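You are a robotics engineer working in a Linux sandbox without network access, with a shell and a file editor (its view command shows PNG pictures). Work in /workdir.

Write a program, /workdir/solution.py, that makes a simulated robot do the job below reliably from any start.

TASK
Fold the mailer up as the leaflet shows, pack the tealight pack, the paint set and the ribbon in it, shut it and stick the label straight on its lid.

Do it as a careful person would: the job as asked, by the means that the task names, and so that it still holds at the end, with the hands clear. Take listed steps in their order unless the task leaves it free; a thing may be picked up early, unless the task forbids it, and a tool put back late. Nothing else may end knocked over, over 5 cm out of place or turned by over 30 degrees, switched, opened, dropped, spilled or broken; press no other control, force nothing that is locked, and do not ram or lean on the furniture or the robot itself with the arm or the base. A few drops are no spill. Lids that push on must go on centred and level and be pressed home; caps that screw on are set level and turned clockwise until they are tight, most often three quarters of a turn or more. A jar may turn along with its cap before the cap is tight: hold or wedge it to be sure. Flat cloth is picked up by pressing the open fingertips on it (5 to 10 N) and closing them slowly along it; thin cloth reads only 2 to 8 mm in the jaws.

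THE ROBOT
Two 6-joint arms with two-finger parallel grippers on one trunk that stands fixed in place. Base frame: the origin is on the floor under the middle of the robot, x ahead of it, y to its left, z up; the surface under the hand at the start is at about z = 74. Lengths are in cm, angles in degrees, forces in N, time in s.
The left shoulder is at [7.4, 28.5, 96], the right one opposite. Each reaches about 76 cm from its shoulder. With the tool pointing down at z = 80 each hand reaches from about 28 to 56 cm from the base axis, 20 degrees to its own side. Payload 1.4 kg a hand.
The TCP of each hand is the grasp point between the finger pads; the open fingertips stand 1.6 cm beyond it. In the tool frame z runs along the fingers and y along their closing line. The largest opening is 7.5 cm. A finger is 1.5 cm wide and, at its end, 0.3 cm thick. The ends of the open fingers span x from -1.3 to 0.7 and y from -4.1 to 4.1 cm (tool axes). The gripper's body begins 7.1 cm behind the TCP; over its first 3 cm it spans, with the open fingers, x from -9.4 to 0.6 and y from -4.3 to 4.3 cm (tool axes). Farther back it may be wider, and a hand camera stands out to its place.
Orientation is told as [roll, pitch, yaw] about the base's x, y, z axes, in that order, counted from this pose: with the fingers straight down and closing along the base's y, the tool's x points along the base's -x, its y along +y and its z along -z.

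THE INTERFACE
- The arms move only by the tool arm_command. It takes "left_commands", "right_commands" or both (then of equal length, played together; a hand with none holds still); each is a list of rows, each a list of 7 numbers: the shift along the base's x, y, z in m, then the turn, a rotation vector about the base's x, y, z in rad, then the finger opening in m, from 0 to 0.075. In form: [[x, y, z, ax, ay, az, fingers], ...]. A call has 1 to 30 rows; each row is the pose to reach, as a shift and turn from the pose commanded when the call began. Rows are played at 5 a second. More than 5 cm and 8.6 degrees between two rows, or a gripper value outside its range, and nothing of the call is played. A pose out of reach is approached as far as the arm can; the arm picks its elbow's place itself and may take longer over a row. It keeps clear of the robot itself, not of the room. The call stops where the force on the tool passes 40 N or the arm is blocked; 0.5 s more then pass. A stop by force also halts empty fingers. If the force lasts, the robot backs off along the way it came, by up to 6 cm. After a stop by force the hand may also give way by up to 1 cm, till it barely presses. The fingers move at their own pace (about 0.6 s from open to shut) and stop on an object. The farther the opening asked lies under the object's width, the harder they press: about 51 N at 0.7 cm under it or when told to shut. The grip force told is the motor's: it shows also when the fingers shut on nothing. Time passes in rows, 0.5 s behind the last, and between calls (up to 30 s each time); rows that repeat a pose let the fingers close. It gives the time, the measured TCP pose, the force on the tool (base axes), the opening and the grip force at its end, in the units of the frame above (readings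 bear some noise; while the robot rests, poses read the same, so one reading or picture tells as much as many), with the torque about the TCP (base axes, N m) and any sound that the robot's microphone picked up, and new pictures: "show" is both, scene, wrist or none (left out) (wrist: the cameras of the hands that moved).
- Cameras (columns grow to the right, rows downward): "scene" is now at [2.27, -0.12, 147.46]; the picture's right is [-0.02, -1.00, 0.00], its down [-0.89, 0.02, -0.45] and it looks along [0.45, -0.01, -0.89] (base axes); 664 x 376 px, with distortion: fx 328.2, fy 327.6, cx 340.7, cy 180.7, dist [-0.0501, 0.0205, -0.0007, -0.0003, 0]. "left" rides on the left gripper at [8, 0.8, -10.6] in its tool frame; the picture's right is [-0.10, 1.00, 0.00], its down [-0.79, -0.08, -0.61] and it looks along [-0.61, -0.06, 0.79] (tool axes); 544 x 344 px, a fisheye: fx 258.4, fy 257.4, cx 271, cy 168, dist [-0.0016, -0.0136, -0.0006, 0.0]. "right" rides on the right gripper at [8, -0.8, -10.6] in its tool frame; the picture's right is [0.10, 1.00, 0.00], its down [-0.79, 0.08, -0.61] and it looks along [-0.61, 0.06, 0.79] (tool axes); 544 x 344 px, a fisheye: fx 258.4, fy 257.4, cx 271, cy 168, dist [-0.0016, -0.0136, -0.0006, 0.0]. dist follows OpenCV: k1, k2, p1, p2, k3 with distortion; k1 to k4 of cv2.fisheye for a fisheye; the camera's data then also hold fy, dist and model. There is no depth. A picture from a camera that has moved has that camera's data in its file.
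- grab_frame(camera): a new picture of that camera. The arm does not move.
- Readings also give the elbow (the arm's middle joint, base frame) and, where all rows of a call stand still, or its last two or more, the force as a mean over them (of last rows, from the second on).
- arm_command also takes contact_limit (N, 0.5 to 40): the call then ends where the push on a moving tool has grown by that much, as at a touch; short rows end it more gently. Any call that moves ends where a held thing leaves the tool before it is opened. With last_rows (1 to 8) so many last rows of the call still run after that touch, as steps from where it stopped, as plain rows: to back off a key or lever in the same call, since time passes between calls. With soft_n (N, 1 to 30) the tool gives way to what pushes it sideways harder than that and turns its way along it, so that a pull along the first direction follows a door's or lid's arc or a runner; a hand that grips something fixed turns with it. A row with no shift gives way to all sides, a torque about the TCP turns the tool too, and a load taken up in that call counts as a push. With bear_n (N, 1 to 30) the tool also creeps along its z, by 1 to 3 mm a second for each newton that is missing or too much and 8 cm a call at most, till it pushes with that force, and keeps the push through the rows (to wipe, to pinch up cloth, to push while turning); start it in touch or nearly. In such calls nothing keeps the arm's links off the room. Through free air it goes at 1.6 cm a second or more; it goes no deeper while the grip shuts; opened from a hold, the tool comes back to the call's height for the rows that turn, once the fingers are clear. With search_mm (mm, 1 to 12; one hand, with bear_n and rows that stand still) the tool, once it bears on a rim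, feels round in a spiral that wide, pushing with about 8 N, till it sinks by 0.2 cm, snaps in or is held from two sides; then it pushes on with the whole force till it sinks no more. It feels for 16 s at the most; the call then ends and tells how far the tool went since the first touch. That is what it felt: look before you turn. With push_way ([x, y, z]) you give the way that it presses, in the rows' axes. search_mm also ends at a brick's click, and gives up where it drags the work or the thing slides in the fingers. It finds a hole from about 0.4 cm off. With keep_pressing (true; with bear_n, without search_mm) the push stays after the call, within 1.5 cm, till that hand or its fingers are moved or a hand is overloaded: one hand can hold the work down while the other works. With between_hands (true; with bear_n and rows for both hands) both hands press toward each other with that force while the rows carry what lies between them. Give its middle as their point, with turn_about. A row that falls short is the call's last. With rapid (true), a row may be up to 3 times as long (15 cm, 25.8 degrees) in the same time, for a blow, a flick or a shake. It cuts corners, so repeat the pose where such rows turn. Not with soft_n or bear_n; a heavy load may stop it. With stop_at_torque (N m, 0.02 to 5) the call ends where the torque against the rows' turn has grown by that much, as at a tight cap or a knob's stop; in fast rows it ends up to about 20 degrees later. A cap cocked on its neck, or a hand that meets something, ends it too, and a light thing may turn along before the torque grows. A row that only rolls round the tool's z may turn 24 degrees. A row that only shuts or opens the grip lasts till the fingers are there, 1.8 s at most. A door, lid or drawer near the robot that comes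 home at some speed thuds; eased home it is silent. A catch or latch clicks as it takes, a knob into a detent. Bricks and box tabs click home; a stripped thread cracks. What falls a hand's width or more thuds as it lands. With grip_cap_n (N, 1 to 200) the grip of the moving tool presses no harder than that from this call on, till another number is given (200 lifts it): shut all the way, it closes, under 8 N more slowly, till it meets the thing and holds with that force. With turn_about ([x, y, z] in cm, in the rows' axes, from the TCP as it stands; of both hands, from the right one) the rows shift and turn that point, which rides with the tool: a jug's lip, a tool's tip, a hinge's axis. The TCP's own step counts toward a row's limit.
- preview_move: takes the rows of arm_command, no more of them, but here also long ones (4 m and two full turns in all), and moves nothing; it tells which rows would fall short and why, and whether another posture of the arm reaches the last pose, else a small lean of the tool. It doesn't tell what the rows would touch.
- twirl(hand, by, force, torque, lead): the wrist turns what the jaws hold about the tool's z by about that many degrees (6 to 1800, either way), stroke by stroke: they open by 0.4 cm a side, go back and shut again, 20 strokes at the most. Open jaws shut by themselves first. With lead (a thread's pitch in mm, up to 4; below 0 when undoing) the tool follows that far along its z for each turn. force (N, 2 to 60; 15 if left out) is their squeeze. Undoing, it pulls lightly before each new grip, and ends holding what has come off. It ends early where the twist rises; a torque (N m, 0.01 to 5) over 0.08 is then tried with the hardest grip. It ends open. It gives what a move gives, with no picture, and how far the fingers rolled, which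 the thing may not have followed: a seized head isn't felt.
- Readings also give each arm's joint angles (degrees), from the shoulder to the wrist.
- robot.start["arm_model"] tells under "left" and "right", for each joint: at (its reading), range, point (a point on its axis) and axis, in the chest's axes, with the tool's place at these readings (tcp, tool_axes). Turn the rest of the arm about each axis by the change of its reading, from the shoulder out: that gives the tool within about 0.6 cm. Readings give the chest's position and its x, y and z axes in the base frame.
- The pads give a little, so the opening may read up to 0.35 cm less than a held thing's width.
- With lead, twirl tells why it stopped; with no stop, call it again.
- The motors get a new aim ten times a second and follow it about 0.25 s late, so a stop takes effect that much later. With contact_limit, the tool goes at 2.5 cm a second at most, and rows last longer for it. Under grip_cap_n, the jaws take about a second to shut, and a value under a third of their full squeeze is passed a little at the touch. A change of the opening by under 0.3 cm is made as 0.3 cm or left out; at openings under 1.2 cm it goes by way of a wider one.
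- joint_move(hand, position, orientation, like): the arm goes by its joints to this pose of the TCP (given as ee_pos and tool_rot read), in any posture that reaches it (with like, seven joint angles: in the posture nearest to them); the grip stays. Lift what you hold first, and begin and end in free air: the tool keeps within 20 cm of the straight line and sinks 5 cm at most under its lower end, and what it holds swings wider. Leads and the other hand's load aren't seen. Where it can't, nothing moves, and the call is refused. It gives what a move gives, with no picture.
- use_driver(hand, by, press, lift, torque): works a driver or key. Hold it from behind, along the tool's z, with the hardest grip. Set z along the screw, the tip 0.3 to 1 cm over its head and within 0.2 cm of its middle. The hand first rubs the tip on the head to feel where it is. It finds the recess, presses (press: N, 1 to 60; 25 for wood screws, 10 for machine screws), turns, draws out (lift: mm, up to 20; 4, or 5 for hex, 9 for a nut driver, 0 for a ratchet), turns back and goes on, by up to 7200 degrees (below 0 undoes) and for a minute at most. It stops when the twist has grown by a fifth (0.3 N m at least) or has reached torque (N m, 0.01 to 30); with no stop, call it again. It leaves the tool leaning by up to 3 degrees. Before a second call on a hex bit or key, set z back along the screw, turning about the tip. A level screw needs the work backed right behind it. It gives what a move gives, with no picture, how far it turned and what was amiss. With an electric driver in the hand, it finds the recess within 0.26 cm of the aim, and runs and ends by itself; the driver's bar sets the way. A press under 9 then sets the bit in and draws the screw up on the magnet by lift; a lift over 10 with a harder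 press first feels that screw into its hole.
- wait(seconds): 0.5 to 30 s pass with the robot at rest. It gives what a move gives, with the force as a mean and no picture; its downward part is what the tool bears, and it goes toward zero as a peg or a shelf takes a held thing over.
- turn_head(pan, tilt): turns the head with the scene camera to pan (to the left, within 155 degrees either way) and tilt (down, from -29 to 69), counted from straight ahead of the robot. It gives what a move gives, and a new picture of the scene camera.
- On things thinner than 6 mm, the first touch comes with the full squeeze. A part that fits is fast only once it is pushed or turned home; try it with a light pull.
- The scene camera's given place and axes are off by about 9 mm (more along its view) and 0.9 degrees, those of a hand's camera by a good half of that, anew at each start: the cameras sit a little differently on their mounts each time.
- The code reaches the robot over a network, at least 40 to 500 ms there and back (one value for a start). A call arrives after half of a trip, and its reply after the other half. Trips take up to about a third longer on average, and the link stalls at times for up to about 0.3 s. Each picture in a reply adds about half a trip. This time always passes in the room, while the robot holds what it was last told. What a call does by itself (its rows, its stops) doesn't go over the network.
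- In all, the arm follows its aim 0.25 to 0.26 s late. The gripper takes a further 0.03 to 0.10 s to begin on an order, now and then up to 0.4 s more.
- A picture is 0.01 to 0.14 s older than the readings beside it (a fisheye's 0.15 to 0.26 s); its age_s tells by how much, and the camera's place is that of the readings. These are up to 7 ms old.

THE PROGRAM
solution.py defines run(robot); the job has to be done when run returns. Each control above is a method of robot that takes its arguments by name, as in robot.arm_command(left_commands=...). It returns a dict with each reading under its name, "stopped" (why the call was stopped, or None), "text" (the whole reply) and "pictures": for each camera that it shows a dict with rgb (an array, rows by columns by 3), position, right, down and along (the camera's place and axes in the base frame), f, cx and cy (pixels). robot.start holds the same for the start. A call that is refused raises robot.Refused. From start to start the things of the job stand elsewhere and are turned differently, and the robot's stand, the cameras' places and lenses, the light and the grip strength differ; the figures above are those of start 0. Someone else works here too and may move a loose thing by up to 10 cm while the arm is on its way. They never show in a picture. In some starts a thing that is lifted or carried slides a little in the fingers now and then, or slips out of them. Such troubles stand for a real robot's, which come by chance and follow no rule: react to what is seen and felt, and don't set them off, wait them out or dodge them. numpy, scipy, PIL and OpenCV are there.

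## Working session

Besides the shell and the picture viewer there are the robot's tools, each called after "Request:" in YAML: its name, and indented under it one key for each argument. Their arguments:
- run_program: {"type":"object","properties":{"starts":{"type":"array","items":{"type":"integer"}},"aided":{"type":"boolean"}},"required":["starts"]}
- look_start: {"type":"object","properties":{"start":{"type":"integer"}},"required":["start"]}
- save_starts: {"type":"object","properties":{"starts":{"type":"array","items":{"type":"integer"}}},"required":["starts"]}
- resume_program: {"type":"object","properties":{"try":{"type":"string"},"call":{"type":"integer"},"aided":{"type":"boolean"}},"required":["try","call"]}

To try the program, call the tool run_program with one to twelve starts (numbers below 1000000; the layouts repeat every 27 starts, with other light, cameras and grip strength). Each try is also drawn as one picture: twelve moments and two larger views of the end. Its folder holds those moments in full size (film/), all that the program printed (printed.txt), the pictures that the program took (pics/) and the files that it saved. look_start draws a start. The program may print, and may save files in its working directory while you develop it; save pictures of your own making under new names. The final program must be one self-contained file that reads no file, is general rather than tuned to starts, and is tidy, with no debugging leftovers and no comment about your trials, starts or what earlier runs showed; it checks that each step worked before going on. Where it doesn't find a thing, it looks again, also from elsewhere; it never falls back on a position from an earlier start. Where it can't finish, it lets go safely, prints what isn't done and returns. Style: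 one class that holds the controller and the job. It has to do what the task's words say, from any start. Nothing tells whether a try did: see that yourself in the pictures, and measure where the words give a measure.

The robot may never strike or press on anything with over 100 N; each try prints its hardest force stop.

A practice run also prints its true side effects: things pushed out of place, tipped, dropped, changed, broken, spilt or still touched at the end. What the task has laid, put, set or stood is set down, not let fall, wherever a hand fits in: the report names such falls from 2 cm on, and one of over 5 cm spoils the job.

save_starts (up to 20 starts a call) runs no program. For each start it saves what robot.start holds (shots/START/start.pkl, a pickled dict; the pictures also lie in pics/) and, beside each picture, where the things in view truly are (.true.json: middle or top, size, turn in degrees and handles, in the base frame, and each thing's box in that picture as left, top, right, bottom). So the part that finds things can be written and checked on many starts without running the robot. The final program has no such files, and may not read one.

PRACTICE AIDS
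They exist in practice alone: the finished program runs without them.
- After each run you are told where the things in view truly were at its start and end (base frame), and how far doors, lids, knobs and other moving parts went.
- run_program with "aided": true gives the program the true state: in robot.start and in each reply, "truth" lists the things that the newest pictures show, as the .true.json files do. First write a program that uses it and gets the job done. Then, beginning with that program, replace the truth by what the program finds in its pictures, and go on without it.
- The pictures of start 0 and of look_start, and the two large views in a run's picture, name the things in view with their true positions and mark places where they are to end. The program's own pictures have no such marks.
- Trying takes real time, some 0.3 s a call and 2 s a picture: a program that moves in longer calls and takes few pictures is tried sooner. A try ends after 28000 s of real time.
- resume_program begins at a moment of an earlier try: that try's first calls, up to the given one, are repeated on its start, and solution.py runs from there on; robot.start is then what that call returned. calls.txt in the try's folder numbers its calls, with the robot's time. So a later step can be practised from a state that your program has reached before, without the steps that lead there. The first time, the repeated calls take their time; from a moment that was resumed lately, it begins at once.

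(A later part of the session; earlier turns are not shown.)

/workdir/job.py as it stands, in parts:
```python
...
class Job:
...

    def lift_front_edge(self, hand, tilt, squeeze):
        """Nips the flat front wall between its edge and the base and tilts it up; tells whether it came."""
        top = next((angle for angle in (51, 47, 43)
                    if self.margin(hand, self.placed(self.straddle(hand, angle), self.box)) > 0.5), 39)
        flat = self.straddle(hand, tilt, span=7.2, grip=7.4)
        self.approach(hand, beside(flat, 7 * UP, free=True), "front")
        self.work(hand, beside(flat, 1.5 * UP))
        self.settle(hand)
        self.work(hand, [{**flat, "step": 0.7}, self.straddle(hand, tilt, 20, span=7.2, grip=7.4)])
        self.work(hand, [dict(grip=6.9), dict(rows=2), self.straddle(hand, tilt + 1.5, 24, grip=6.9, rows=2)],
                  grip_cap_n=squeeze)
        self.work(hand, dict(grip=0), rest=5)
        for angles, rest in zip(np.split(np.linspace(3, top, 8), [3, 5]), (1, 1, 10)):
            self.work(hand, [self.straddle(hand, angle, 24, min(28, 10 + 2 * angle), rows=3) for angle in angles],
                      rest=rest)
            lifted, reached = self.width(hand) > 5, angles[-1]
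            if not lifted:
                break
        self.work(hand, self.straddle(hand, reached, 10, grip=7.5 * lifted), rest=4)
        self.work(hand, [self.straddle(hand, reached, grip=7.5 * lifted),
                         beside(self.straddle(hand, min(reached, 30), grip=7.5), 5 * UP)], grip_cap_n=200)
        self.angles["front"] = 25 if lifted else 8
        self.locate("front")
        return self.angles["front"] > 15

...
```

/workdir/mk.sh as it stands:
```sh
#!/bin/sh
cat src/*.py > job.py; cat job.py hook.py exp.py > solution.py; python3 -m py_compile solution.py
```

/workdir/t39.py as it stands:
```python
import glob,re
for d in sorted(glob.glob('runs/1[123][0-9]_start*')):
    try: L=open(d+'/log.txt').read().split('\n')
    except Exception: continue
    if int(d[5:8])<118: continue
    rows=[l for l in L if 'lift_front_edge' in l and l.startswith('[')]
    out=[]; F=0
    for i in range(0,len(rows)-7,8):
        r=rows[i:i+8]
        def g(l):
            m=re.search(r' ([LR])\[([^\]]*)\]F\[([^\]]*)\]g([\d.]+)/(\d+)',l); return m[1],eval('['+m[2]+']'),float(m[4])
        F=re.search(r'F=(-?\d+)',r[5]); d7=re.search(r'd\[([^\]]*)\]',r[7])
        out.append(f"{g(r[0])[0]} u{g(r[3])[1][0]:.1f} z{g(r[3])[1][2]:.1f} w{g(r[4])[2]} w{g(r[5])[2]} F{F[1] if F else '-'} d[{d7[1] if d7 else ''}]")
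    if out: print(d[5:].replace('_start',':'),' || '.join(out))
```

View /workdir/view/a.png

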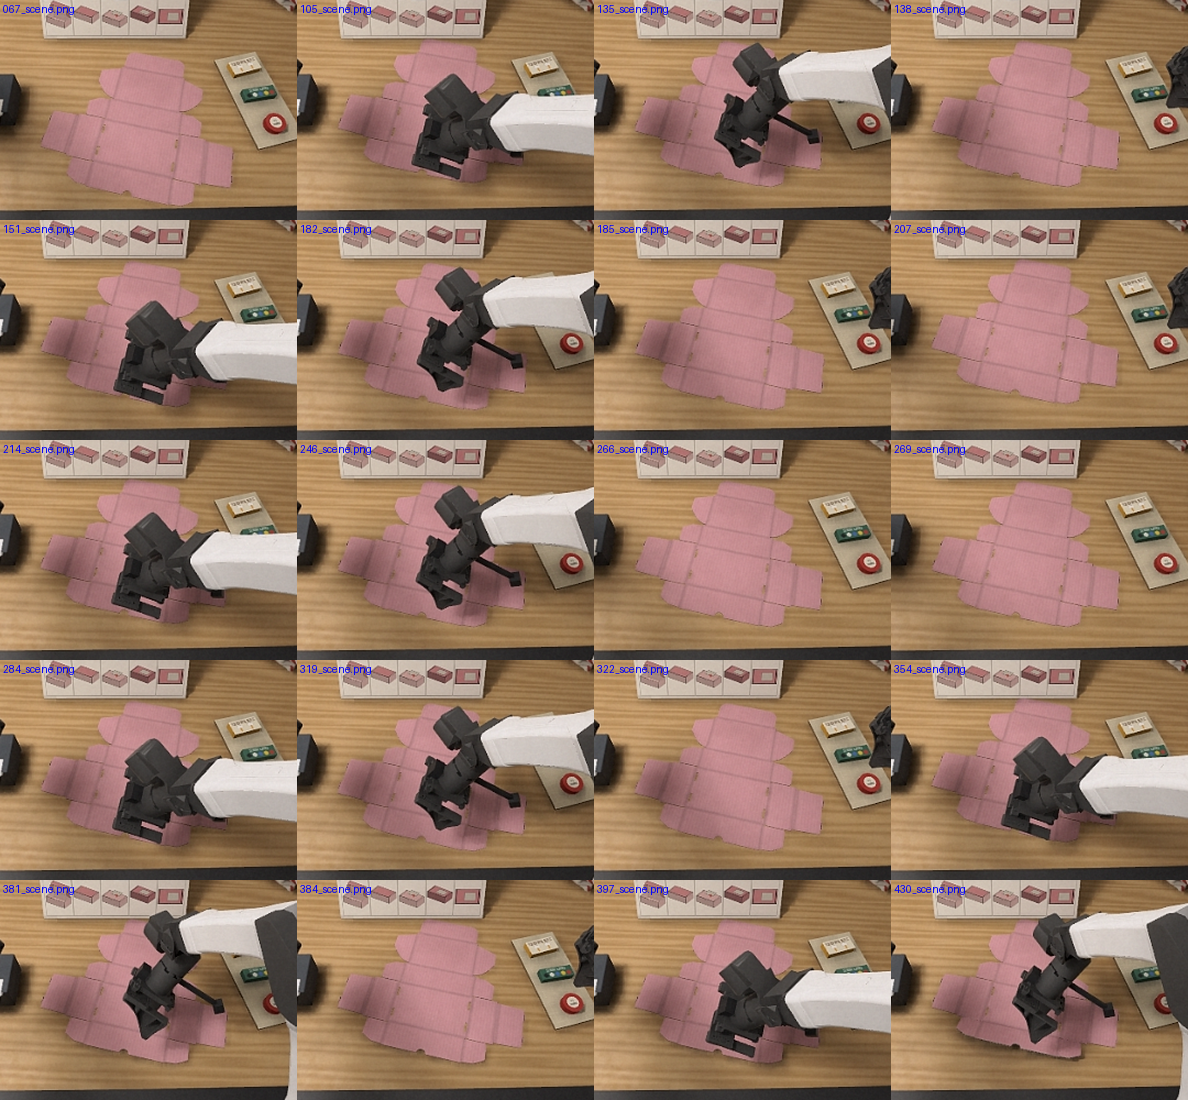

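```bash
cd /workdir; echo "UNTIL='rfe'" > exp.py; ./mk.sh; python t39.py | cut -c1-200 | tail -60
```

```text
120:108 L u-9.7 z-0.1 w6.6 w5.9 F52 d[0.4,-0.2,-0]
120:109 R u-9.7 z-0.2 w6.2 w5.9 F48 d[-0.1,0.0,-0]
120:111 R u-9.5 z0.1 w0.0 w0.0 F- d[0.6,-0.2,0] || R u-9.7 z0.1 w6.5 w0.0 F2 d[0.0,0.0,-0] || R u-9.6 z0.1 w6.6 w0.0 F8 d[0.1,-0.1,-0] || R u-9.7 z0.0 w6.2 w5.8 F61 d[0.1,0.1,-0]
120:112 L u-9.8 z-0.2 w6.5 w5.9 F49 d[-0.1,-0.0,-0]
120:113 L u-9.3 z-0.4 w6.7 w5.8 F51 d[0.1,0.0,-1]
120:114 R u-9.4 z-0.2 w6.7 w5.8 F52 d[0.1,0.1,0]
120:115 R u-9.2 z0.1 w6.5 w0.0 F- d[0.3,-0.1,0] || R u-9.6 z-0.2 w6.2 w5.9 F53 d[0.1,-0.1,0]
120:116 L u-9.4 z-0.2 w6.6 w0.0 F12 d[0.2,0.0,-0] || L u-9.5 z-0.3 w6.1 w5.8 F65 d[-0.0,0.0,-1]
120:121 L u-8.9 z-0.3 w6.3 w5.9 F54 d[-0.1,0.0,0]
120:124 L u-9.4 z-0.1 w6.6 w0.0 F8 d[0.2,-0.0,-0] || L u-9.6 z-0.1 w6.1 w5.8 F62 d[-0.0,-0.1,0]
120:127 L u-8.9 z0.0 w6.7 w5.9 F53 d[-0.1,0.1,-0]
120:130 R u-9.4 z-0.1 w6.2 w5.9 F53 d[0.1,0.2,0]
121:111 R u-9.9 z-0.3 w6.5 w0.0 F6 d[-0.3,0.2,-0] || R u-9.8 z-0.1 w6.1 w5.8 F59 d[-0.1,-0.0,-0]
122:135 L u-9.8 z-0.3 w6.4 w5.9 F53 d[0.2,-0.3,0]
122:136 R u-9.6 z-0.1 w6.4 w5.9 F48 d[0.1,0.1,-0]
122:138 R u-9.7 z-0.2 w6.6 w5.9 F52 d[-0.0,0.1,-0]
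122:139 R u-9.3 z-0.2 w6.5 w5.9 F48 d[0.1,-0.0,0]
122:140 L u-9.2 z-0.4 w6.7 w5.9 F51 d[0.2,0.1,-1]
122:141 R u-9.5 z-0.4 w6.3 w5.9 F52 d[-0.1,0.1,0]
122:142 R u-9.1 z0.1 w6.8 w0.0 F13 d[0.2,-0.2,0] || R u-9.6 z-0.3 w6.2 w5.8 F66 d[0.0,-0.1,1]
122:143 R u-9.4 z0.0 w6.5 w0.0 F7 d[0.1,-0.0,-0] || L u-9.6 z-0.2 w6.3 w5.8 F61 d[-0.1,0.0,0]
122:148 L u-9.4 z-1.7 w6.5 w0.0 F0 d[0.6,-0.2,0] || L u-9.4 z-0.9 w0.0 w0.0 F- d[4.8,1.9,-2] || L u-9.9 z-1.3 w4.0 w0.0 F- d[0.5,0.1,-0] || L u-9.7 z-1.2 w3.5 w0.0 F- d[0.7,0.2,-1] || L u-9.4 z-1.1 w0
122:151 L u-9.1 z0.0 w6.5 w5.9 F52 d[0.2,-0.1,0]
122:154 L u-9.0 z0.0 w6.5 w5.9 F52 d[-0.1,0.1,-0]
126:143 R u-10.0 z-0.1 w6.3 w5.9 F45 d[0.0,0.0,-1]
126:146 R u-9.7 z-0.2 w6.5 w5.9 F45 d[-0.1,-0.0,-0]
126:147 R u-9.6 z-0.2 w6.3 w5.9 F49 d[0.1,-0.0,-0]
126:148 L u-8.9 z-0.3 w6.6 w5.9 F54 d[-0.1,0.0,-0]
126:150 L u-8.9 z-0.3 w6.8 w5.9 F55 d[0.2,0.1,-1]
126:152 L u-9.5 z-0.2 w6.6 w5.9 F46 d[0.1,0.1,-1]
126:153 R u-9.2 z-0.1 w6.6 w0.0 F10 d[0.0,0.0,-0] || R u-9.4 z-0.2 w6.1 w5.8 F63 d[-0.1,0.0,-0]
126:155 R u-9.3 z-0.1 w6.6 w0.0 F5 d[0.1,-0.0,0] || R u-9.7 z-0.2 w6.1 w5.9 F58 d[-0.1,-0.0,-0]
126:156 R u-8.8 z-0.0 w6.8 w5.9 F45 d[-0.2,-0.2,1]
126:157 R u-9.8 z-0.3 w6.3 w5.9 F53 d[-0.0,0.1,0]
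126:158 R u-9.1 z-0.4 w6.5 w5.9 F54 d[0.1,-0.0,0]
126:160 R u-9.3 z-0.2 w6.7 w0.0 F8 d[0.0,-0.1,0] || R u-9.5 z-0.3 w6.1 w5.8 F62 d[-0.1,-0.0,0]
131:175 L u-9.0 z-0.2 w6.7 w5.9 F55 d[-0.0,-0.0,0]
131:179 L u-9.2 z-0.2 w6.9 w5.9 F45 d[0.1,0.0,0]
131:181 L u-8.9 z-0.1 w6.6 w5.9 F52 d[0.0,0.0,0]
131:194 L u-9.5 z-0.3 w6.6 w5.9 F48 d[0.2,0.1,-1]
137:191 L u-9.4 z-0.4 w6.6 w5.8 F52 d[-0.0,0.2,0]
137:193 R u-9.4 z-0.1 w6.5 w0.0 F4 d[0.4,0.0,0] || R u-8.5 z0.0 w0.0 w0.0 F- d[2.5,0.8,3] || L u-9.4 z-0.1 w6.9 w5.8 F55 d[-0.5,0.2,-0]
138:193 R u-9.4 z-0.0 w6.5 w6.4 F18 d[-0.7,-0.1,-1] || R u-9.4 z0.1 w7.0 w6.1 F- d[-0.1,-0.0,-0]
```

Request:
run_program:
  starts: [196,202,197,178]
  aided: true

```text
start 196: the program ran to its end; ended at 420 s after 529 calls; force stops 0; side effects: none; picture: runs/140_start196/film.png
truly, at the start (base frame, cm): mailer middle [33.3, -5.3, 74.1], turned -104.0 degrees; tealight pack middle [56.0, -35.9, 75.9], turned 107.0 degrees; mailer inside top [33.7, -5.4, 74.3], turned -104.0 degrees; paint set middle [47.3, -38.0, 75.9], turned 100.0 degrees; ribbon middle [38.6, -40.1, 75.8], turned 104.0 degrees; label middle [39.5, 31.0, 81.5], turned -90.0 degrees; mailer front wall middle [24.8, -3.3, 74.1], turned to 0.0 degrees (shut 90.0, open 0.0); mailer right inner wall middle [28.6, -24.7, 74.1], turned to 0.0 degrees (shut 90.0, open 0.0); mailer left front ear middle [27.7, 8.4, 74.1], turned to -0.0 degrees (shut 90.0, open 0.0); mailer right wall top middle [29.4, -21.4, 74.1], turned to 0.0 degrees (shut 90.0, open 0.0); mailer right back ear middle [38.9, -19.0, 74.1], turned to 0.0 degrees (shut 90.0, open 0.0); mailer right outer wall middle [30.3, -18.0, 74.1], turned to -0.0 degrees (shut 90.0, open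 0.0); mailer left outer wall middle [36.4, 7.3, 74.1], turned to -0.0 degrees (shut 90.0, open 0.0); mailer right lid wing middle [47.7, -20.2, 74.1], turned to 0.0 degrees (shut 90.0, open 0.0); mailer left wall top middle [37.2, 10.7, 74.1], turned to 0.0 degrees (shut 90.0, open 0.0); mailer right front ear middle [22.1, -15.0, 74.1], turned to -0.0 degrees (shut 90.0, open 0.0)
truly, at the end (base frame, cm): mailer middle [37.7, -1.8, 74.2], turned -90.0 degrees; tealight pack middle [56.0, -35.9, 75.9], turned 107.0 degrees; mailer inside top [38.1, -1.8, 74.3], turned -90.0 degrees; paint set middle [47.3, -38.0, 75.9], turned 100.0 degrees; ribbon middle [38.6, -40.1, 75.8], turned 104.0 degrees; label middle [39.5, 31.0, 81.5], turned -90.0 degrees; label feeder middle [44.5, 31.0, 77.7], turned -90.0 degrees; mailer left inner wall middle [37.8, 18.1, 74.2], turned to -0.0 degrees (shut 90.0, open 0.0); mailer left wall top middle [37.7, 14.7, 74.2], turned to -0.0 degrees (shut 90.0, open 0.0); mailer right inner wall middle [37.7, -21.7, 74.2], turned to -0.0 degrees (shut 90.0, open 0.0); mailer left front ear middle [30.6, 10.2, 76.8], turned to 0.0 degrees (shut 90.0, open 0.0); mailer right wall top middle [37.7, -18.3, 74.2], turned to -0.0 degrees (shut 90.0, open 0.0); mailer left outer wall middle [37.7, 11.2, 74.2], turned to 0.5 degrees (shut 90.0, open 0.0); mailer right front ear middle [30.5, -13.7, 76.8], turned to 0.0 degrees (shut 90.0, open 0.0); project board middle [47.3, -38.0, 74.4], turned 104.0 degrees; mailer right outer wall middle [37.7, -14.8, 74.2], turned to 0.0 degrees (shut 90.0, open 0.0)
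truly, parts that move: mailer front wall turns from 90 (shut) to 0 (open) degrees: 0 at the start, 0 to 117.5 on the way, 60.7 at the end; mailer right inner wall turns from 90 (shut) to 0 (open) degrees: 0 at the start, 0 to 0 on the way, -0 at the end; mailer left front ear turns from 90 (shut) to 0 (open) degrees: -0 at the start, -0 to -0 on the way, 0 at the end; mailer right wall top turns from 90 (shut) to 0 (open) degrees: 0 at the start, 0 to 0 on the way, -0 at the end; mailer right back ear turns from 90 (shut) to 0 (open) degrees: 0 at the start, 0 to 0 on the way, 0 at the end; mailer right outer wall turns from 90 (shut) to 0 (open) degrees: -0 at the start, -0 to 0.2 on the way, 0 at the end; mailer left outer wall turns from 90 (shut) to 0 (open) degrees: -0 at the start, -0 to 0.7 on the way, 0.5 at the end; mailer right lid wing turns from 90 (shut) to 0 (open) degrees: 0 at the start, 0 to 0 on the way, 0 at the end
Trying to raise the front wall: the front wall's edge can't be lifted.
Trying to raise the front wall: the front wall's edge can't be lifted.

start 202: the program ran to its end; ended at 141 s after 126 calls; force stops 0; side effects: none; picture: runs/140_start202/film.png
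truly, at the start (base frame, cm): mailer middle [46.1, -4.3, 74.1], turned -62.0 degrees; tealight pack middle [59.0, -33.1, 75.9], turned -121.0 degrees; mailer inside top [46.4, -4.1, 74.3], turned -62.0 degrees; paint set middle [66.4, -38.2, 75.9], turned -128.0 degrees; ribbon middle [73.8, -43.3, 75.8], turned -125.0 degrees; label middle [54.5, 36.0, 81.5], turned -90.0 degrees; label feeder middle [59.5, 36.0, 77.7], turned -90.0 degrees; mailer left inner wall middle [36.6, 13.3, 74.1], turned to 0.0 degrees (shut 90.0, open 0.0); mailer left wall top middle [38.3, 10.2, 74.1], turned to 0.0 degrees (shut 90.0, open 0.0); mailer left outer wall middle [39.9, 7.2, 74.1], turned to -0.0 degrees (shut 90.0, open 0.0); mailer left back ear middle [48.0, 10.4, 74.1], turned to 0.0 degrees (shut 90.0, open 0.0); mailer right front ear middle [44.1, -19.0, 74.1], turned to -0.0 degrees (shut 90.0, open 0.0)
truly, at the end (base frame, cm): mailer middle [42.5, 1.7, 74.2], turned -97.0 degrees; tealight pack middle [59.0, -33.1, 75.9], turned -121.0 degrees; mailer inside top [42.9, 1.7, 74.3], turned -97.0 degrees; paint set middle [66.4, -38.2, 75.9], turned -128.0 degrees; ribbon middle [73.8, -43.3, 75.8], turned -125.0 degrees; label middle [54.5, 36.0, 81.5], turned -90.0 degrees; mailer front wall middle [35.4, 2.6, 76.9], turned to 60.7 degrees (shut 90.0, open 0.0); mailer left front ear middle [36.9, 14.5, 76.8], turned to 0.0 degrees (shut 90.0, open 0.0); mailer left outer wall middle [44.1, 14.6, 74.2], turned to 0.2 degrees (shut 90.0, open 0.0); mailer left wall top middle [44.5, 18.1, 74.2], turned to -0.0 degrees (shut 90.0, open 0.0); mailer right front ear middle [34.0, -9.3, 76.8], turned to 0.0 degrees (shut 90.0, open 0.0); mailer left inner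 wall middle [44.9, 21.5, 74.2], turned to -0.0 degrees (shut 90.0, open 0.0); mailer right inner wall middle [40.2, -18.0, 74.3], turned to 0.0 degrees (shut 90.0, open 0.0); mailer back wall middle [51.3, 0.7, 74.2], turned to -0.0 degrees (shut 90.0, open 0.0); mailer left back ear middle [52.5, 12.6, 74.2], turned to 0.3 degrees (shut 90.0, open 0.0); mailer right outer wall middle [41.0, -11.2, 74.2], turned to 0.7 degrees (shut 90.0, open 0.0)
truly, parts that move: mailer left inner wall turns from 90 (shut) to 0 (open) degrees: 0 at the start, 0 to 0 on the way, -0 at the end; mailer left wall top turns from 90 (shut) to 0 (open) degrees: 0 at the start, 0 to 0 on the way, -0 at the end; mailer left outer wall turns from 90 (shut) to 0 (open) degrees: -0 at the start, -0 to 0.3 on the way, 0.2 at the end; mailer left back ear turns from 90 (shut) to 0 (open) degrees: 0 at the start, 0 to 0.3 on the way, 0.3 at the end; mailer right front ear turns from 90 (shut) to 0 (open) degrees: -0 at the start, -0 to -0 on the way, 0 at the end; mailer right inner wall turns from 90 (shut) to 0 (open) degrees: 0 at the start, 0 to 0 on the way, 0 at the end; mailer right wall top turns from 90 (shut) to 0 (open) degrees: 0 at the start, 0 to 0 on the way, 0 at the end; mailer right outer wall turns from 90 (shut) to 0 (open) degrees: -0 at the start, -0 to 1 on the way, 0.7 at the end

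start 197: the program ran to its end; ended at 240 s after 190 calls; force stops 0; side effects: none; picture: runs/140_start197/film.png
truly, at the start (base frame, cm): mailer middle [32.1, -5.1, 74.1], turned -88.0 degrees; tealight pack middle [39.2, -41.3, 75.9], turned -61.0 degrees; mailer inside top [32.5, -5.1, 74.3], turned -88.0 degrees; paint set middle [47.3, -37.4, 75.9], turned -68.0 degrees; ribbon middle [55.4, -33.5, 75.8], turned -64.0 degrees; label middle [39.5, 36.0, 81.5], turned -90.0 degrees; mailer left front ear middle [23.0, 6.6, 74.1], turned to -0.0 degrees (shut 90.0, open 0.0); mailer left outer wall middle [31.7, 7.9, 74.1], turned to -0.0 degrees (shut 90.0, open 0.0); mailer right inner wall middle [32.9, -25.0, 74.1], turned to 0.0 degrees (shut 90.0, open 0.0); mailer front wall middle [23.4, -5.4, 74.1], turned to 0.0 degrees (shut 90.0, open 0.0); mailer right wall top middle [32.7, -21.5, 74.1], turned to 0.0 degrees (shut 90.0, open 0.0); mailer left wall top middle [31.5, 11.4, 74.1], turned to 0.0 degrees (shut 90.0, open 0.0); mailer right outer wall middle [32.6, -18.1, 74.1], turned to -0.0 degrees (shut 90.0, open 0.0); mailer right front ear middle [23.9, -17.4, 74.1], turned to -0.0 degrees (shut 90.0, open 0.0); mailer left inner wall middle [31.4, 14.8, 74.1], turned to 0.0 degrees (shut 90.0, open 0.0); mailer left back ear middle [40.4, 7.2, 74.1], turned to 0.0 degrees (shut 90.0, open 0.0)
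truly, at the end (base frame, cm): mailer middle [37.8, -1.2, 74.2], turned -90.0 degrees; tealight pack middle [39.2, -41.3, 75.9], turned -61.0 degrees; mailer inside top [38.2, -1.2, 74.3], turned -90.0 degrees; paint set middle [47.3, -37.4, 75.9], turned -68.0 degrees; ribbon middle [55.4, -33.5, 75.8], turned -64.0 degrees; label middle [39.5, 36.0, 81.5], turned -90.0 degrees; mailer front wall middle [30.7, -1.2, 76.9], turned to 61.3 degrees (shut 90.0, open 0.0); mailer left front ear middle [30.7, 10.8, 76.8], turned to 0.0 degrees (shut 90.0, open 0.0); mailer left outer wall middle [37.8, 11.8, 74.2], turned to 0.0 degrees (shut 90.0, open 0.0); mailer left wall top middle [37.8, 15.3, 74.2], turned to -0.0 degrees (shut 90.0, open 0.0); mailer right front ear middle [30.7, -13.2, 76.8], turned to 0.0 degrees (shut 90.0, open 0.0); project board middle [47.3, -37.4, 74.4], turned -64.0 degrees; mailer left inner wall middle [37.8, 18.7, 74.2], turned to -0.0 degrees (shut 90.0, open 0.0); mailer right inner wall middle [37.9, -21.1, 74.2], turned to -0.0 degrees (shut 90.0, open 0.0); mailer back wall middle [46.6, -1.2, 74.2], turned to -0.0 degrees (shut 90.0, open 0.0); mailer left back ear middle [46.5, 10.8, 74.2], turned to 0.0 degrees (shut 90.0, open 0.0)
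truly, parts that move: mailer left front ear turns from 90 (shut) to 0 (open) degrees: -0 at the start, -0 to -0 on the way, 0 at the end; mailer left outer wall turns from 90 (shut) to 0 (open) degrees: -0 at the start, -0 to 0.1 on the way, 0 at the end; mailer right inner wall turns from 90 (shut) to 0 (open) degrees: 0 at the start, 0 to 0 on the way, -0 at the end; mailer front wall turns from 90 (shut) to 0 (open) degrees: 0 at the start, 0 to 116.7 on the way, 61.3 at the end; mailer right wall top turns from 90 (shut) to 0 (open) degrees: 0 at the start, 0 to 0 on the way, -0 at the end; mailer left wall top turns from 90 (shut) to 0 (open) degrees: 0 at the start, 0 to 0 on the way, -0 at the end; mailer right outer wall turns from 90 (shut) to 0 (open) degrees: -0 at the start, -0 to 0.2 on the way, 0.1 at the end; mailer right front ear turns from 90 (shut) to 0 (open) degrees: -0 at the start, -0 to -0 on the way, 0 at the end

start 178: the program ran to its end; ended at 531 s after 373 calls; force stops 0; side effects: none; picture: runs/140_start178/film.png
truly, at the start (base frame, cm): mailer middle [33.9, -1.7, 74.1], turned -78.0 degrees; tealight pack middle [29.7, -47.9, 75.9], turned -9.0 degrees; mailer inside top [34.3, -1.7, 74.3], turned -78.0 degrees; paint set middle [31.5, -39.1, 75.9], turned -16.0 degrees; ribbon middle [33.3, -30.3, 75.8], turned -12.0 degrees; label middle [39.2, 37.9, 81.5], turned -86.0 degrees; mailer front wall middle [25.3, -3.5, 74.1], turned to 0.0 degrees (shut 90.0, open 0.0); mailer left front ear middle [23.0, 8.2, 74.1], turned to -0.0 degrees (shut 90.0, open 0.0); project board middle [31.5, -39.1, 74.4], turned -12.0 degrees; mailer left outer wall middle [31.3, 11.0, 74.1], turned to -0.0 degrees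 (shut 90.0, open 0.0); mailer right inner wall middle [38.0, -21.2, 74.1], turned to 0.0 degrees (shut 90.0, open 0.0); mailer right front ear middle [27.9, -15.3, 74.1], turned to -0.0 degrees (shut 90.0, open 0.0); mailer left wall top middle [30.6, 14.4, 74.1], turned to 0.0 degrees (shut 90.0, open 0.0); mailer back wall middle [42.6, 0.0, 74.1], turned to -0.0 degrees (shut 90.0, open 0.0); mailer right wall top middle [37.3, -17.9, 74.1], turned to 0.0 degrees (shut 90.0, open 0.0); mailer right outer wall middle [36.6, -14.5, 74.1], turned to -0.0 degrees (shut 90.0, open 0.0)
truly, at the end (base frame, cm): mailer middle [37.7, -1.4, 74.2], turned -91.0 degrees; tealight pack middle [29.7, -47.9, 75.9], turned -9.0 degrees; mailer inside top [38.1, -1.4, 74.3], turned -91.0 degrees; paint set middle [31.5, -39.1, 75.9], turned -16.0 degrees; ribbon middle [33.3, -30.3, 75.8], turned -12.0 degrees; label middle [39.2, 37.9, 81.5], turned -86.0 degrees; project board middle [31.5, -39.1, 74.4], turned -12.0 degrees; mailer right inner wall middle [37.3, -21.3, 74.2], turned to 0.2 degrees (shut 90.0, open 0.0); mailer left inner wall middle [38.0, 18.5, 74.2], turned to -0.0 degrees (shut 90.0, open 0.0); label feeder middle [44.2, 38.2, 77.7], turned -86.0 degrees; mailer right wall top middle [37.4, -17.9, 74.2], turned to 0.2 degrees (shut 90.0, open 0.0); mailer left wall top middle [38.0, 15.1, 74.2], turned to -0.0 degrees (shut 90.0, open 0.0); mailer right front ear middle [30.4, -13.3, 76.8], turned to 0.0 degrees (shut 90.0, open 0.0); mailer left front ear middle [30.8, 10.7, 76.8], turned to 0.1 degrees (shut 90.0, open 0.0); mailer right outer wall middle [37.5, -14.4, 74.2], turned to 0.1 degrees (shut 90.0, open 0.0); mailer left outer wall middle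 [37.9, 11.6, 74.2], turned to 0.2 degrees (shut 90.0, open 0.0)
truly, parts that move: mailer front wall turns from 90 (shut) to 0 (open) degrees: 0 at the start, 0 to 117.2 on the way, 62.4 at the end; mailer left front ear turns from 90 (shut) to 0 (open) degrees: -0 at the start, -0 to 0.1 on the way, 0.1 at the end; mailer left outer wall turns from 90 (shut) to 0 (open) degrees: -0 at the start, -0 to 0.2 on the way, 0.2 at the end; mailer right inner wall turns from 90 (shut) to 0 (open) degrees: 0 at the start, 0 to 0.2 on the way, 0.2 at the end; mailer right front ear turns from 90 (shut) to 0 (open) degrees: -0 at the start, -0 to -0 on the way, 0 at the end; mailer left wall top turns from 90 (shut) to 0 (open) degrees: 0 at the start, 0 to 0 on the way, -0 at the end; mailer back wall turns from 90 (shut) to 0 (open) degrees: -0 at the start, -0.4 to 1.6 on the way, -0 at the end; mailer right wall top turns from 90 (shut) to 0 (open) degrees: 0 at the start, 0 to 0.2 on the way, 0.2 at the end
Trying to raise the front wall: the front wall's edge can't be lifted.
```

```bash
cd /workdir; grep -E "lift_front|TROUBLE|place" runs/140_start196/log.txt | sed 's/lift_front_edge//' | cut -c1-150 | head -75
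```

```text
[60] choose_place:845   | d[0.0,0.0,0] L[-13.9,45.1,21.8]F[0,-1,-1]g7.5/0 R[5.9,-36.4,22.1]F[2,0,0]g7.5/0
    place [38. -1.  0.]
[67] choose_place:845   | d[-0.0,-0.0,0] L[-13.9,45.1,21.8]F[-1,0,0]g7.5/0 R[5.9,-36.5,22.1]F[1,0,0]g7.5/0
    place [ 38.    -5.5  -13.67]
[94] :1054   | d[0.1,-0.0,0] R[-8.6,-3.7,7.2]F[-1,0,0]g7.4/0
[97] :1055   | d[0.1,-0.0,0] R[-8.6,-3.6,1.7]F[0,0,0]g7.4/0
[107] :1057   | d[0.1,-0.0,0] R[-9.2,-4.1,0.2]F[0,1,17]g7.4/0 PV2:right : row 11, 12 (row 11:  the robot's body
[113] :1058   | d[-0.0,-0.0,0] R[-9.1,-4.4,0.3]F[0,3,18]g6.8/0 PV4:right : row 5, 6 (row 5:  the robot's body
[117] :1060   | d[-0.1,-0.0,0] R[-9.1,-4.4,0.3]F[2,1,23]g4.3/5 PV2:right : row 1, 2, 3, 4, 5, 6 (row 1:  the robot's body
[119] :1062   | d[-0.3,-0.0,0] R[-7.2,-4.2,0.4]F[4,-1,18]g0.0/38
[121] :1067   | d[-0.8,-0.1,0] R[-7.7,-4.3,0.6]F[2,0,4]g0.0/37
[123] :1068   | d[-0.9,-0.1,0] R[-8.2,-3.7,6.6]F[-1,0,0]g7.4/0
[131] choose_place:845   | d[0.0,0.0,0] L[-17.7,44.2,21.8]F[-2,-1,0]g7.5/0 R[1.4,-37.6,21.7]F[-1,1,0]g7.5/0
    place [ 38.    -5.   -13.39]
[139] :1054   | d[0.0,-0.0,0] R[-8.8,-3.6,7.4]F[0,0,1]g7.4/0
[142] :1055   | d[0.0,-0.0,0] R[-8.7,-3.4,1.7]F[0,0,0]g7.4/0
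[148] :1057   | d[0.0,-0.0,0] R[-8.9,-4.0,0.2]F[-1,3,16]g7.4/0 PV4:right : row 11, 12 (row 11:  the robot's body
[156] :1058   | d[-0.1,-0.1,0] R[-8.9,-4.6,0.4]F[1,4,14]g6.8/0 PV6:right : row 5 (row 5:  the robot's body
[163] :1060   | d[-0.8,-0.5,0] R[-8.3,-5.5,0.3]F[2,2,15]g0.0/32 PV5:right : row 1, 2, 3, 4, 5, 6 (row 1:  the robot's body
[165] :1062   | d[-0.8,-0.5,0] R[-7.9,-5.2,0.4]F[2,-1,19]g0.0/32
[167] :1067   | d[-0.8,-0.5,0] R[-7.9,-4.9,0.6]F[2,-2,8]g0.0/31
[169] :1068   | d[-1.0,-0.3,-0] R[-8.2,-3.8,6.7]F[0,0,-1]g7.5/0
[177] choose_place:845   | d[0.0,0.0,0] L[-17.3,44.6,22.2]F[-1,-1,-1]g7.5/0 R[2.5,-37.0,21.7]F[-1,0,0]g7.5/0
    place [ 38.    -5.5  -13.74]
[204] :1054   | d[0.0,-0.0,0] R[-8.8,-3.4,7.3]F[1,0,1]g7.5/0
[207] :1055   | d[0.0,-0.1,0] R[-8.8,-3.4,1.8]F[2,0,1]g7.5/0
[210] :1057   | d[0.0,-0.1,0] R[-9.4,-4.1,0.1]F[2,0,20]g7.4/0 PV1:right : row 11, 12 (row 11:  the robot's body
[215] :1058   | d[-0.1,-0.1,0] R[-9.1,-4.4,0.3]F[0,2,18]g6.8/0 PV3:right : row 5, 6 (row 5:  the robot's body
[219] :1060   | d[-0.2,-0.1,-0] R[-8.8,-4.4,0.3]F[3,1,19]g4.7/4 PV2:right : row 1, 2, 3, 4, 5, 6 (row 1:  the robot's body
[221] :1062   | d[-0.5,-0.1,-0] R[-6.9,-4.2,0.4]F[2,0,17]g0.0/44
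[223] :1067   | d[-1.2,-0.1,-0] R[-7.8,-4.4,0.6]F[2,1,4]g0.0/43
[225] :1068   | d[-1.2,-0.1,-0] R[-8.3,-3.6,6.4]F[1,0,0]g7.5/0
TROUBLE ['fold_front:1156'] RuntimeError("the front wall's edge can't be lifted")
[248] choose_place:845   | d[0.0,0.0,0] L[-18.0,44.2,21.9]F[0,-1,0]g7.5/0 R[2.2,-37.3,22.1]F[1,0,0]g7.5/0
    place [38. -1.  0.]
[255] choose_place:845   | d[0.1,0.0,0] L[-18.0,44.2,21.9]F[-1,-1,0]g7.5/0 R[2.2,-37.3,22.1]F[0,0,0]g7.5/0
    place [ 38.    -5.5  -13.83]
[263] :1054   | d[0.1,-0.0,0] R[-8.6,-3.7,7.2]F[1,0,0]g7.4/0
[266] :1055   | d[0.1,-0.0,0] R[-8.8,-3.3,1.8]F[0,0,1]g7.4/0
[278] :1057   | d[0.1,-0.1,0] R[-8.8,-4.2,0.3]F[0,4,13]g7.4/0 PV4:right : row 11, 12 (row 11:  the robot's body
[285] :1058   | d[-0.0,-0.1,0] R[-8.6,-4.3,0.5]F[0,5,13]g6.8/0 PV5:right : row 4, 5, 6 (row 4:  the robot's body
[291] :1060   | d[-0.2,-0.2,0] R[-8.2,-4.6,0.3]F[3,2,15]g4.6/2 PV4:right : row 1, 2, 3, 4, 5, 6 (row 1:  the robot's body
[293] :1062   | d[-0.4,-0.2,0] R[-6.6,-4.3,0.5]F[3,-1,17]g0.0/5
[295] :1067   | d[-0.8,-0.1,-0] R[-7.1,-4.2,0.6]F[3,0,6]g0.0/5
[297] :1068   | d[-1.0,-0.1,-0] R[-8.1,-3.5,6.2]F[0,0,-1]g7.5/0
[305] choose_place:845   | d[-0.0,-0.1,0] L[-17.6,44.3,21.7]F[0,0,0]g7.5/0 R[3.5,-37.2,21.6]F[-1,1,0]g7.5/0
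    place [ 38.    -5.5  -14.47]
[332] :1054   | d[0.1,-0.0,0] R[-8.5,-3.7,7.1]F[0,0,0]g7.4/0
[335] :1055   | d[0.1,-0.1,1] R[-8.6,-3.5,1.6]F[0,-1,1]g7.4/0
[344] :1057   | d[0.1,-0.1,1] R[-9.3,-4.0,0.2]F[3,-1,22]g7.3/0 PV1:right : row 11, 12 (row 11:  the robot's body
[348] :1058   | d[-0.0,-0.1,0] R[-9.3,-4.3,0.1]F[-1,2,21]g7.0/0 PV2:right : row 4, 5, 6 (row 4:  the robot's body
[352] :1060   | d[-0.1,-0.1,0] R[-9.2,-4.3,0.1]F[0,2,22]g6.4/10 PV2:right : row 1, 2, 3, 4, 5, 6 (row 1:  the robot's body
[354] :1062  F=19 | d[-0.1,-0.1,0] R[-8.6,-4.0,1.3]F[-2,2,21]g6.0/10
[358] :1062  F=1 | d[-0.5,0.1,1] R[-6.7,-4.2,0.4]F[-2,2,14]g0.1/0 stopped in row 3 (right hand): the held thing left the tool; the commanded pose is n
[360] :1067   | d[-0.5,0.1,1] R[-6.9,-4.1,0.6]F[2,0,4]g0.0/43
[362] :1068  F=3 | d[-0.6,0.1,1] R[-7.2,-3.9,7.0]F[1,1,0]g7.5/0
[371] choose_place:845   | d[0.0,-0.0,0] L[-18.6,43.7,22.1]F[-2,-1,0]g7.5/0 R[1.7,-37.8,22.0]F[-2,1,-1]g7.5/0
    place [ 38.    -5.   -13.96]
[380] :1054   | d[0.0,-0.0,0] R[-8.5,-3.4,7.6]F[-1,-1,1]g7.4/0
[383] :1055   | d[0.0,-0.0,0] R[-8.6,-3.5,2.0]F[0,0,0]g7.4/0
[393] :1057   | d[0.0,-0.0,0] R[-9.0,-3.8,0.3]F[-1,1,18]g7.4/0 PV2:right : row 11, 12 (row 11:  the robot's body
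[399] :1058   | d[-0.1,-0.0,0] R[-8.8,-4.1,0.4]F[-1,2,16]g6.9/0 PV4:right : row 5, 6 (row 5:  the robot's body
[404] :1060   | d[-0.1,-0.0,0] R[-8.9,-4.2,0.3]F[0,2,19]g6.7/7 PV3:right : row 1, 2, 3, 4, 5, 6 (row 1:  the robot's body
[407] :1062  F=6 | d[-0.1,-0.0,0] R[-7.1,-3.9,0.8]F[2,1,20]g3.6/0 PV1:right : row 1 (row 1:  the robot's body
[409] :1067   | d[-1.9,-0.2,-1] R[-8.1,-4.4,0.6]F[2,0,4]g0.0/0
[411] :1068  F=4 | d[-2.0,-0.2,-1] R[-7.9,-3.3,6.6]F[0,0,0]g7.5/0
TROUBLE ['fold_front:1156'] RuntimeError("the front wall's edge can't be lifted")
[434] choose_place:845   | d[-0.0,-0.0,0] L[-18.3,43.7,21.9]F[-1,-1,0]g7.5/0 R[5.1,-37.0,22.2]F[1,-1,1]g7.5/0
    place [38. -1.  0.]
[441] choose_place:845   | d[-0.0,-0.0,0] L[-18.3,43.7,21.9]F[-1,-1,0]g7.5/0 R[5.1,-37.0,22.2]F[1,1,1]g7.5/0
    place [ 38.    -5.   -15.91]
[468] :1054   | d[0.0,-0.1,0] R[-8.6,-3.2,7.2]F[0,0,1]g7.4/0
[471] :1055   | d[0.0,-0.1,0] R[-8.5,-3.1,1.7]F[0,0,1]g7.4/0
[478] :1057   | d[0.0,-0.1,0] R[-9.3,-4.0,0.1]F[3,0,19]g7.4/0 PV1:right : row 11, 12 (row 11:  the robot's body
[482] :1058   | d[-0.1,-0.0,0] R[-9.1,-4.3,0.2]F[-1,1,21]g6.9/0 PV2:right : row 4, 5, 6 (row 4:  the robot's body
```

```bash
cd /workdir; grep -E "lift_front|TROUBLE|place" runs/140_start178/log.txt | sed 's/lift_front_edge//' | cut -c1-150 | awk 'NR<=22 || NR>38' | head -50; echo; grep -E "lift_front|TROUBLE|place" runs/140_start197/log.txt | sed 's/lift_front_edge//' | cut -c1-150
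```

```text
[60] choose_place:845   | d[0.0,0.0,0] L[5.2,43.7,22.1]F[2,1,1]g7.5/0 R[-12.1,-38.3,21.9]F[0,1,-1]g7.5/0
    place [38. -1.  0.]
[67] choose_place:845   | d[0.0,0.0,-0] L[5.2,43.7,22.1]F[1,0,0]g7.5/0 R[-12.1,-38.3,21.9]F[-1,1,-1]g7.5/0
    place [38.   -2.5  11.89]
[94] :1054   | d[0.1,-0.1,-0] L[-8.7,3.7,7.1]F[0,-1,0]g7.5/0
[97] :1055   | d[0.1,-0.1,-0] L[-8.7,3.7,1.7]F[1,0,1]g7.5/0
[102] :1057   | d[0.1,-0.1,-0] L[-9.3,3.9,0.0]F[3,1,20]g7.4/0 PV1:left : row 11, 12 (row 11:  the robot's body
[106] :1058   | d[-0.1,-0.1,0] L[-9.2,4.2,0.0]F[-2,-2,22]g6.9/0 PV2:left : row 5, 6 (row 5:  the robot's body
[109] :1060   | d[-0.1,-0.1,0] L[-9.4,4.2,-0.1]F[0,0,25]g6.6/11 PV1:left : row 1, 3 (row 1:  the robot's body
[111] :1062   | d[-0.2,-0.1,0] L[-7.2,4.0,0.7]F[1,0,20]g3.2/0
[113] :1067   | d[-1.1,0.0,2] L[-7.2,4.1,0.5]F[2,-1,4]g0.0/28
[115] :1068   | d[-1.2,0.0,2] L[-7.9,3.4,6.6]F[0,0,0]g7.5/0
[123] choose_place:845   | d[0.1,-0.1,-0] L[0.2,44.5,21.8]F[-2,0,-1]g7.5/0 R[-12.2,-38.6,21.9]F[-2,1,-2]g7.5/0
    place [38.   -1.5   8.47]
[150] :1054   | d[0.1,-0.1,0] L[-8.6,3.2,7.1]F[0,0,1]g7.5/0
[153] :1055   | d[0.1,-0.1,0] L[-8.6,3.3,1.5]F[0,0,1]g7.5/0
[161] :1057   | d[0.1,-0.1,0] L[-9.3,3.9,0.1]F[6,1,21]g7.4/0
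[163] :1058   | d[0.0,-0.1,0] L[-9.5,4.0,-0.1]F[1,0,23]g6.9/5
[165] :1060   | d[-0.1,-0.1,0] L[-9.5,4.0,-0.0]F[1,-1,24]g6.1/14
[167] :1062   | d[-0.1,-0.1,0] L[-7.6,4.0,0.7]F[3,0,18]g3.4/0
[169] :1067   | d[-1.0,0.0,1] L[-7.6,4.3,0.5]F[1,0,3]g0.0/6
[171] :1068   | d[-1.1,0.0,1] L[-7.9,3.5,6.7]F[0,1,-1]g7.5/0
    place [38.   -2.    8.86]
[250] :1054   | d[0.1,-0.0,0] R[-8.8,-3.3,7.4]F[0,0,1]g7.4/0
[253] :1055   | d[0.1,-0.1,0] R[-8.9,-3.4,1.8]F[-1,0,1]g7.4/0
[259] :1057   | d[0.1,-0.1,0] R[-9.0,-3.8,0.3]F[5,-2,22]g7.4/0
[261] :1058   | d[0.1,-0.1,0] R[-9.2,-3.9,0.1]F[4,0,23]g7.0/0
[263] :1060   | d[-0.1,-0.1,0] R[-9.3,-3.9,-0.0]F[2,-1,24]g6.5/8
[265] :1062  F=26 | d[-0.0,-0.1,0] R[-8.4,-3.7,1.2]F[-4,-1,24]g6.3/10
[267] :1062  F=37 | d[-0.0,-0.1,0] R[-8.2,-3.6,1.7]F[-5,0,23]g6.0/8
[269] :1062  F=54 | d[-0.0,-0.1,0] R[-7.4,-3.4,2.4]F[-5,-2,24]g5.8/11
[271] :1067  F=27 | d[-0.0,-0.1,0] R[-8.0,-3.4,3.2]F[0,1,11]g7.4/0
[273] :1068   | d[-0.0,-0.1,0] R[-7.5,-3.3,7.1]F[1,0,0]g7.5/0
[292] choose_place:845   | d[0.0,-0.0,0] L[-0.5,43.9,22.1]F[-1,0,0]g7.5/0 R[-12.7,-38.9,22.0]F[-1,0,0]g7.5/0
    place [38.   -2.    8.17]
[335] choose_place:845   | d[0.0,-0.1,-0] L[-1.1,44.7,22.2]F[-1,0,0]g7.5/0 R[-13.7,-38.2,21.9]F[0,-1,-1]g7.5/0
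    place [38.   -2.    8.46]

[60] choose_place:845   | d[0.0,0.0,0] L[-0.4,47.1,21.9]F[0,0,-1]g7.5/0 R[-3.6,-37.1,21.8]F[0,0,0]g7.5/0
    place [38. -1.  0.]
[67] choose_place:845   | d[0.0,-0.0,0] L[-0.4,47.1,21.9]F[-1,0,-1]g7.5/0 R[-3.6,-37.1,21.8]F[-1,1,0]g7.5/0
    place [38.5  -5.5   2.18]
[94] :1054   | d[0.1,-0.0,-0] L[-8.9,3.6,7.3]F[0,1,0]g7.4/0
[97] :1055   | d[0.0,-0.0,-0] L[-8.9,3.6,1.6]F[0,0,1]g7.4/0
[105] :1057   | d[0.0,-0.0,-0] L[-9.3,3.9,0.1]F[3,1,22]g7.4/0
[107] :1058   | d[-0.1,-0.0,-0] L[-9.3,4.1,-0.1]F[-1,1,25]g7.0/0
[109] :1060   | d[-0.2,-0.0,-0] L[-9.3,4.1,-0.1]F[-1,0,24]g6.6/12
[111] :1062  F=20 | d[-0.2,-0.0,-0] L[-8.3,3.8,1.2]F[-3,-1,24]g6.5/8
[113] :1062  F=35 | d[-0.2,-0.0,-0] L[-7.8,3.7,1.8]F[-4,-1,25]g6.3/8
[115] :1062  F=12 | d[-0.1,0.1,-1] L[-5.2,3.8,0.1]F[-1,0,18]g0.0/44
[117] :1067   | d[-0.1,0.1,-1] L[-5.5,3.6,0.5]F[0,0,5]g0.0/44
[119] :1068   | d[-0.2,0.1,-1] L[-7.6,3.5,7.4]F[1,0,0]g7.5/0
[127] choose_place:845   | d[0.0,0.0,-0] L[-5.1,47.5,21.7]F[0,-1,0]g7.5/0 R[-11.3,-36.4,22.0]F[1,1,0]g7.5/0
    place [38.5  -5.5   4.36]
[135] :1054   | d[0.0,0.0,-0] L[-8.8,3.7,6.9]F[0,0,0]g7.4/0
[138] :1055   | d[0.0,0.0,-0] L[-8.5,3.3,1.7]F[0,0,1]g7.4/0
[146] :1057   | d[0.0,0.0,-0] L[-9.2,4.0,0.2]F[5,3,22]g7.4/0
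[148] :1058   | d[0.0,0.0,-0] L[-9.4,4.1,-0.0]F[-1,0,25]g7.1/0
[150] :1060   | d[-0.1,0.0,0] L[-9.4,4.2,-0.1]F[-1,1,25]g6.2/12
[152] :1062  F=32 | d[-0.1,0.0,0] L[-8.3,3.8,1.2]F[-4,0,22]g6.0/11
[154] :1062  F=45 | d[-0.1,0.0,-0] L[-7.9,3.8,1.8]F[-4,-1,22]g5.8/12
[156] :1062  F=66 | d[-0.1,0.0,-0] L[-7.0,3.6,2.4]F[-4,0,22]g5.8/10
[158] :1067  F=35 | d[-0.1,0.0,-0] L[-7.4,3.6,3.3]F[0,0,9]g7.4/0
[160] :1068   | d[0.0,0.0,-0] L[-7.9,3.4,7.2]F[2,-1,0]g7.5/0
```

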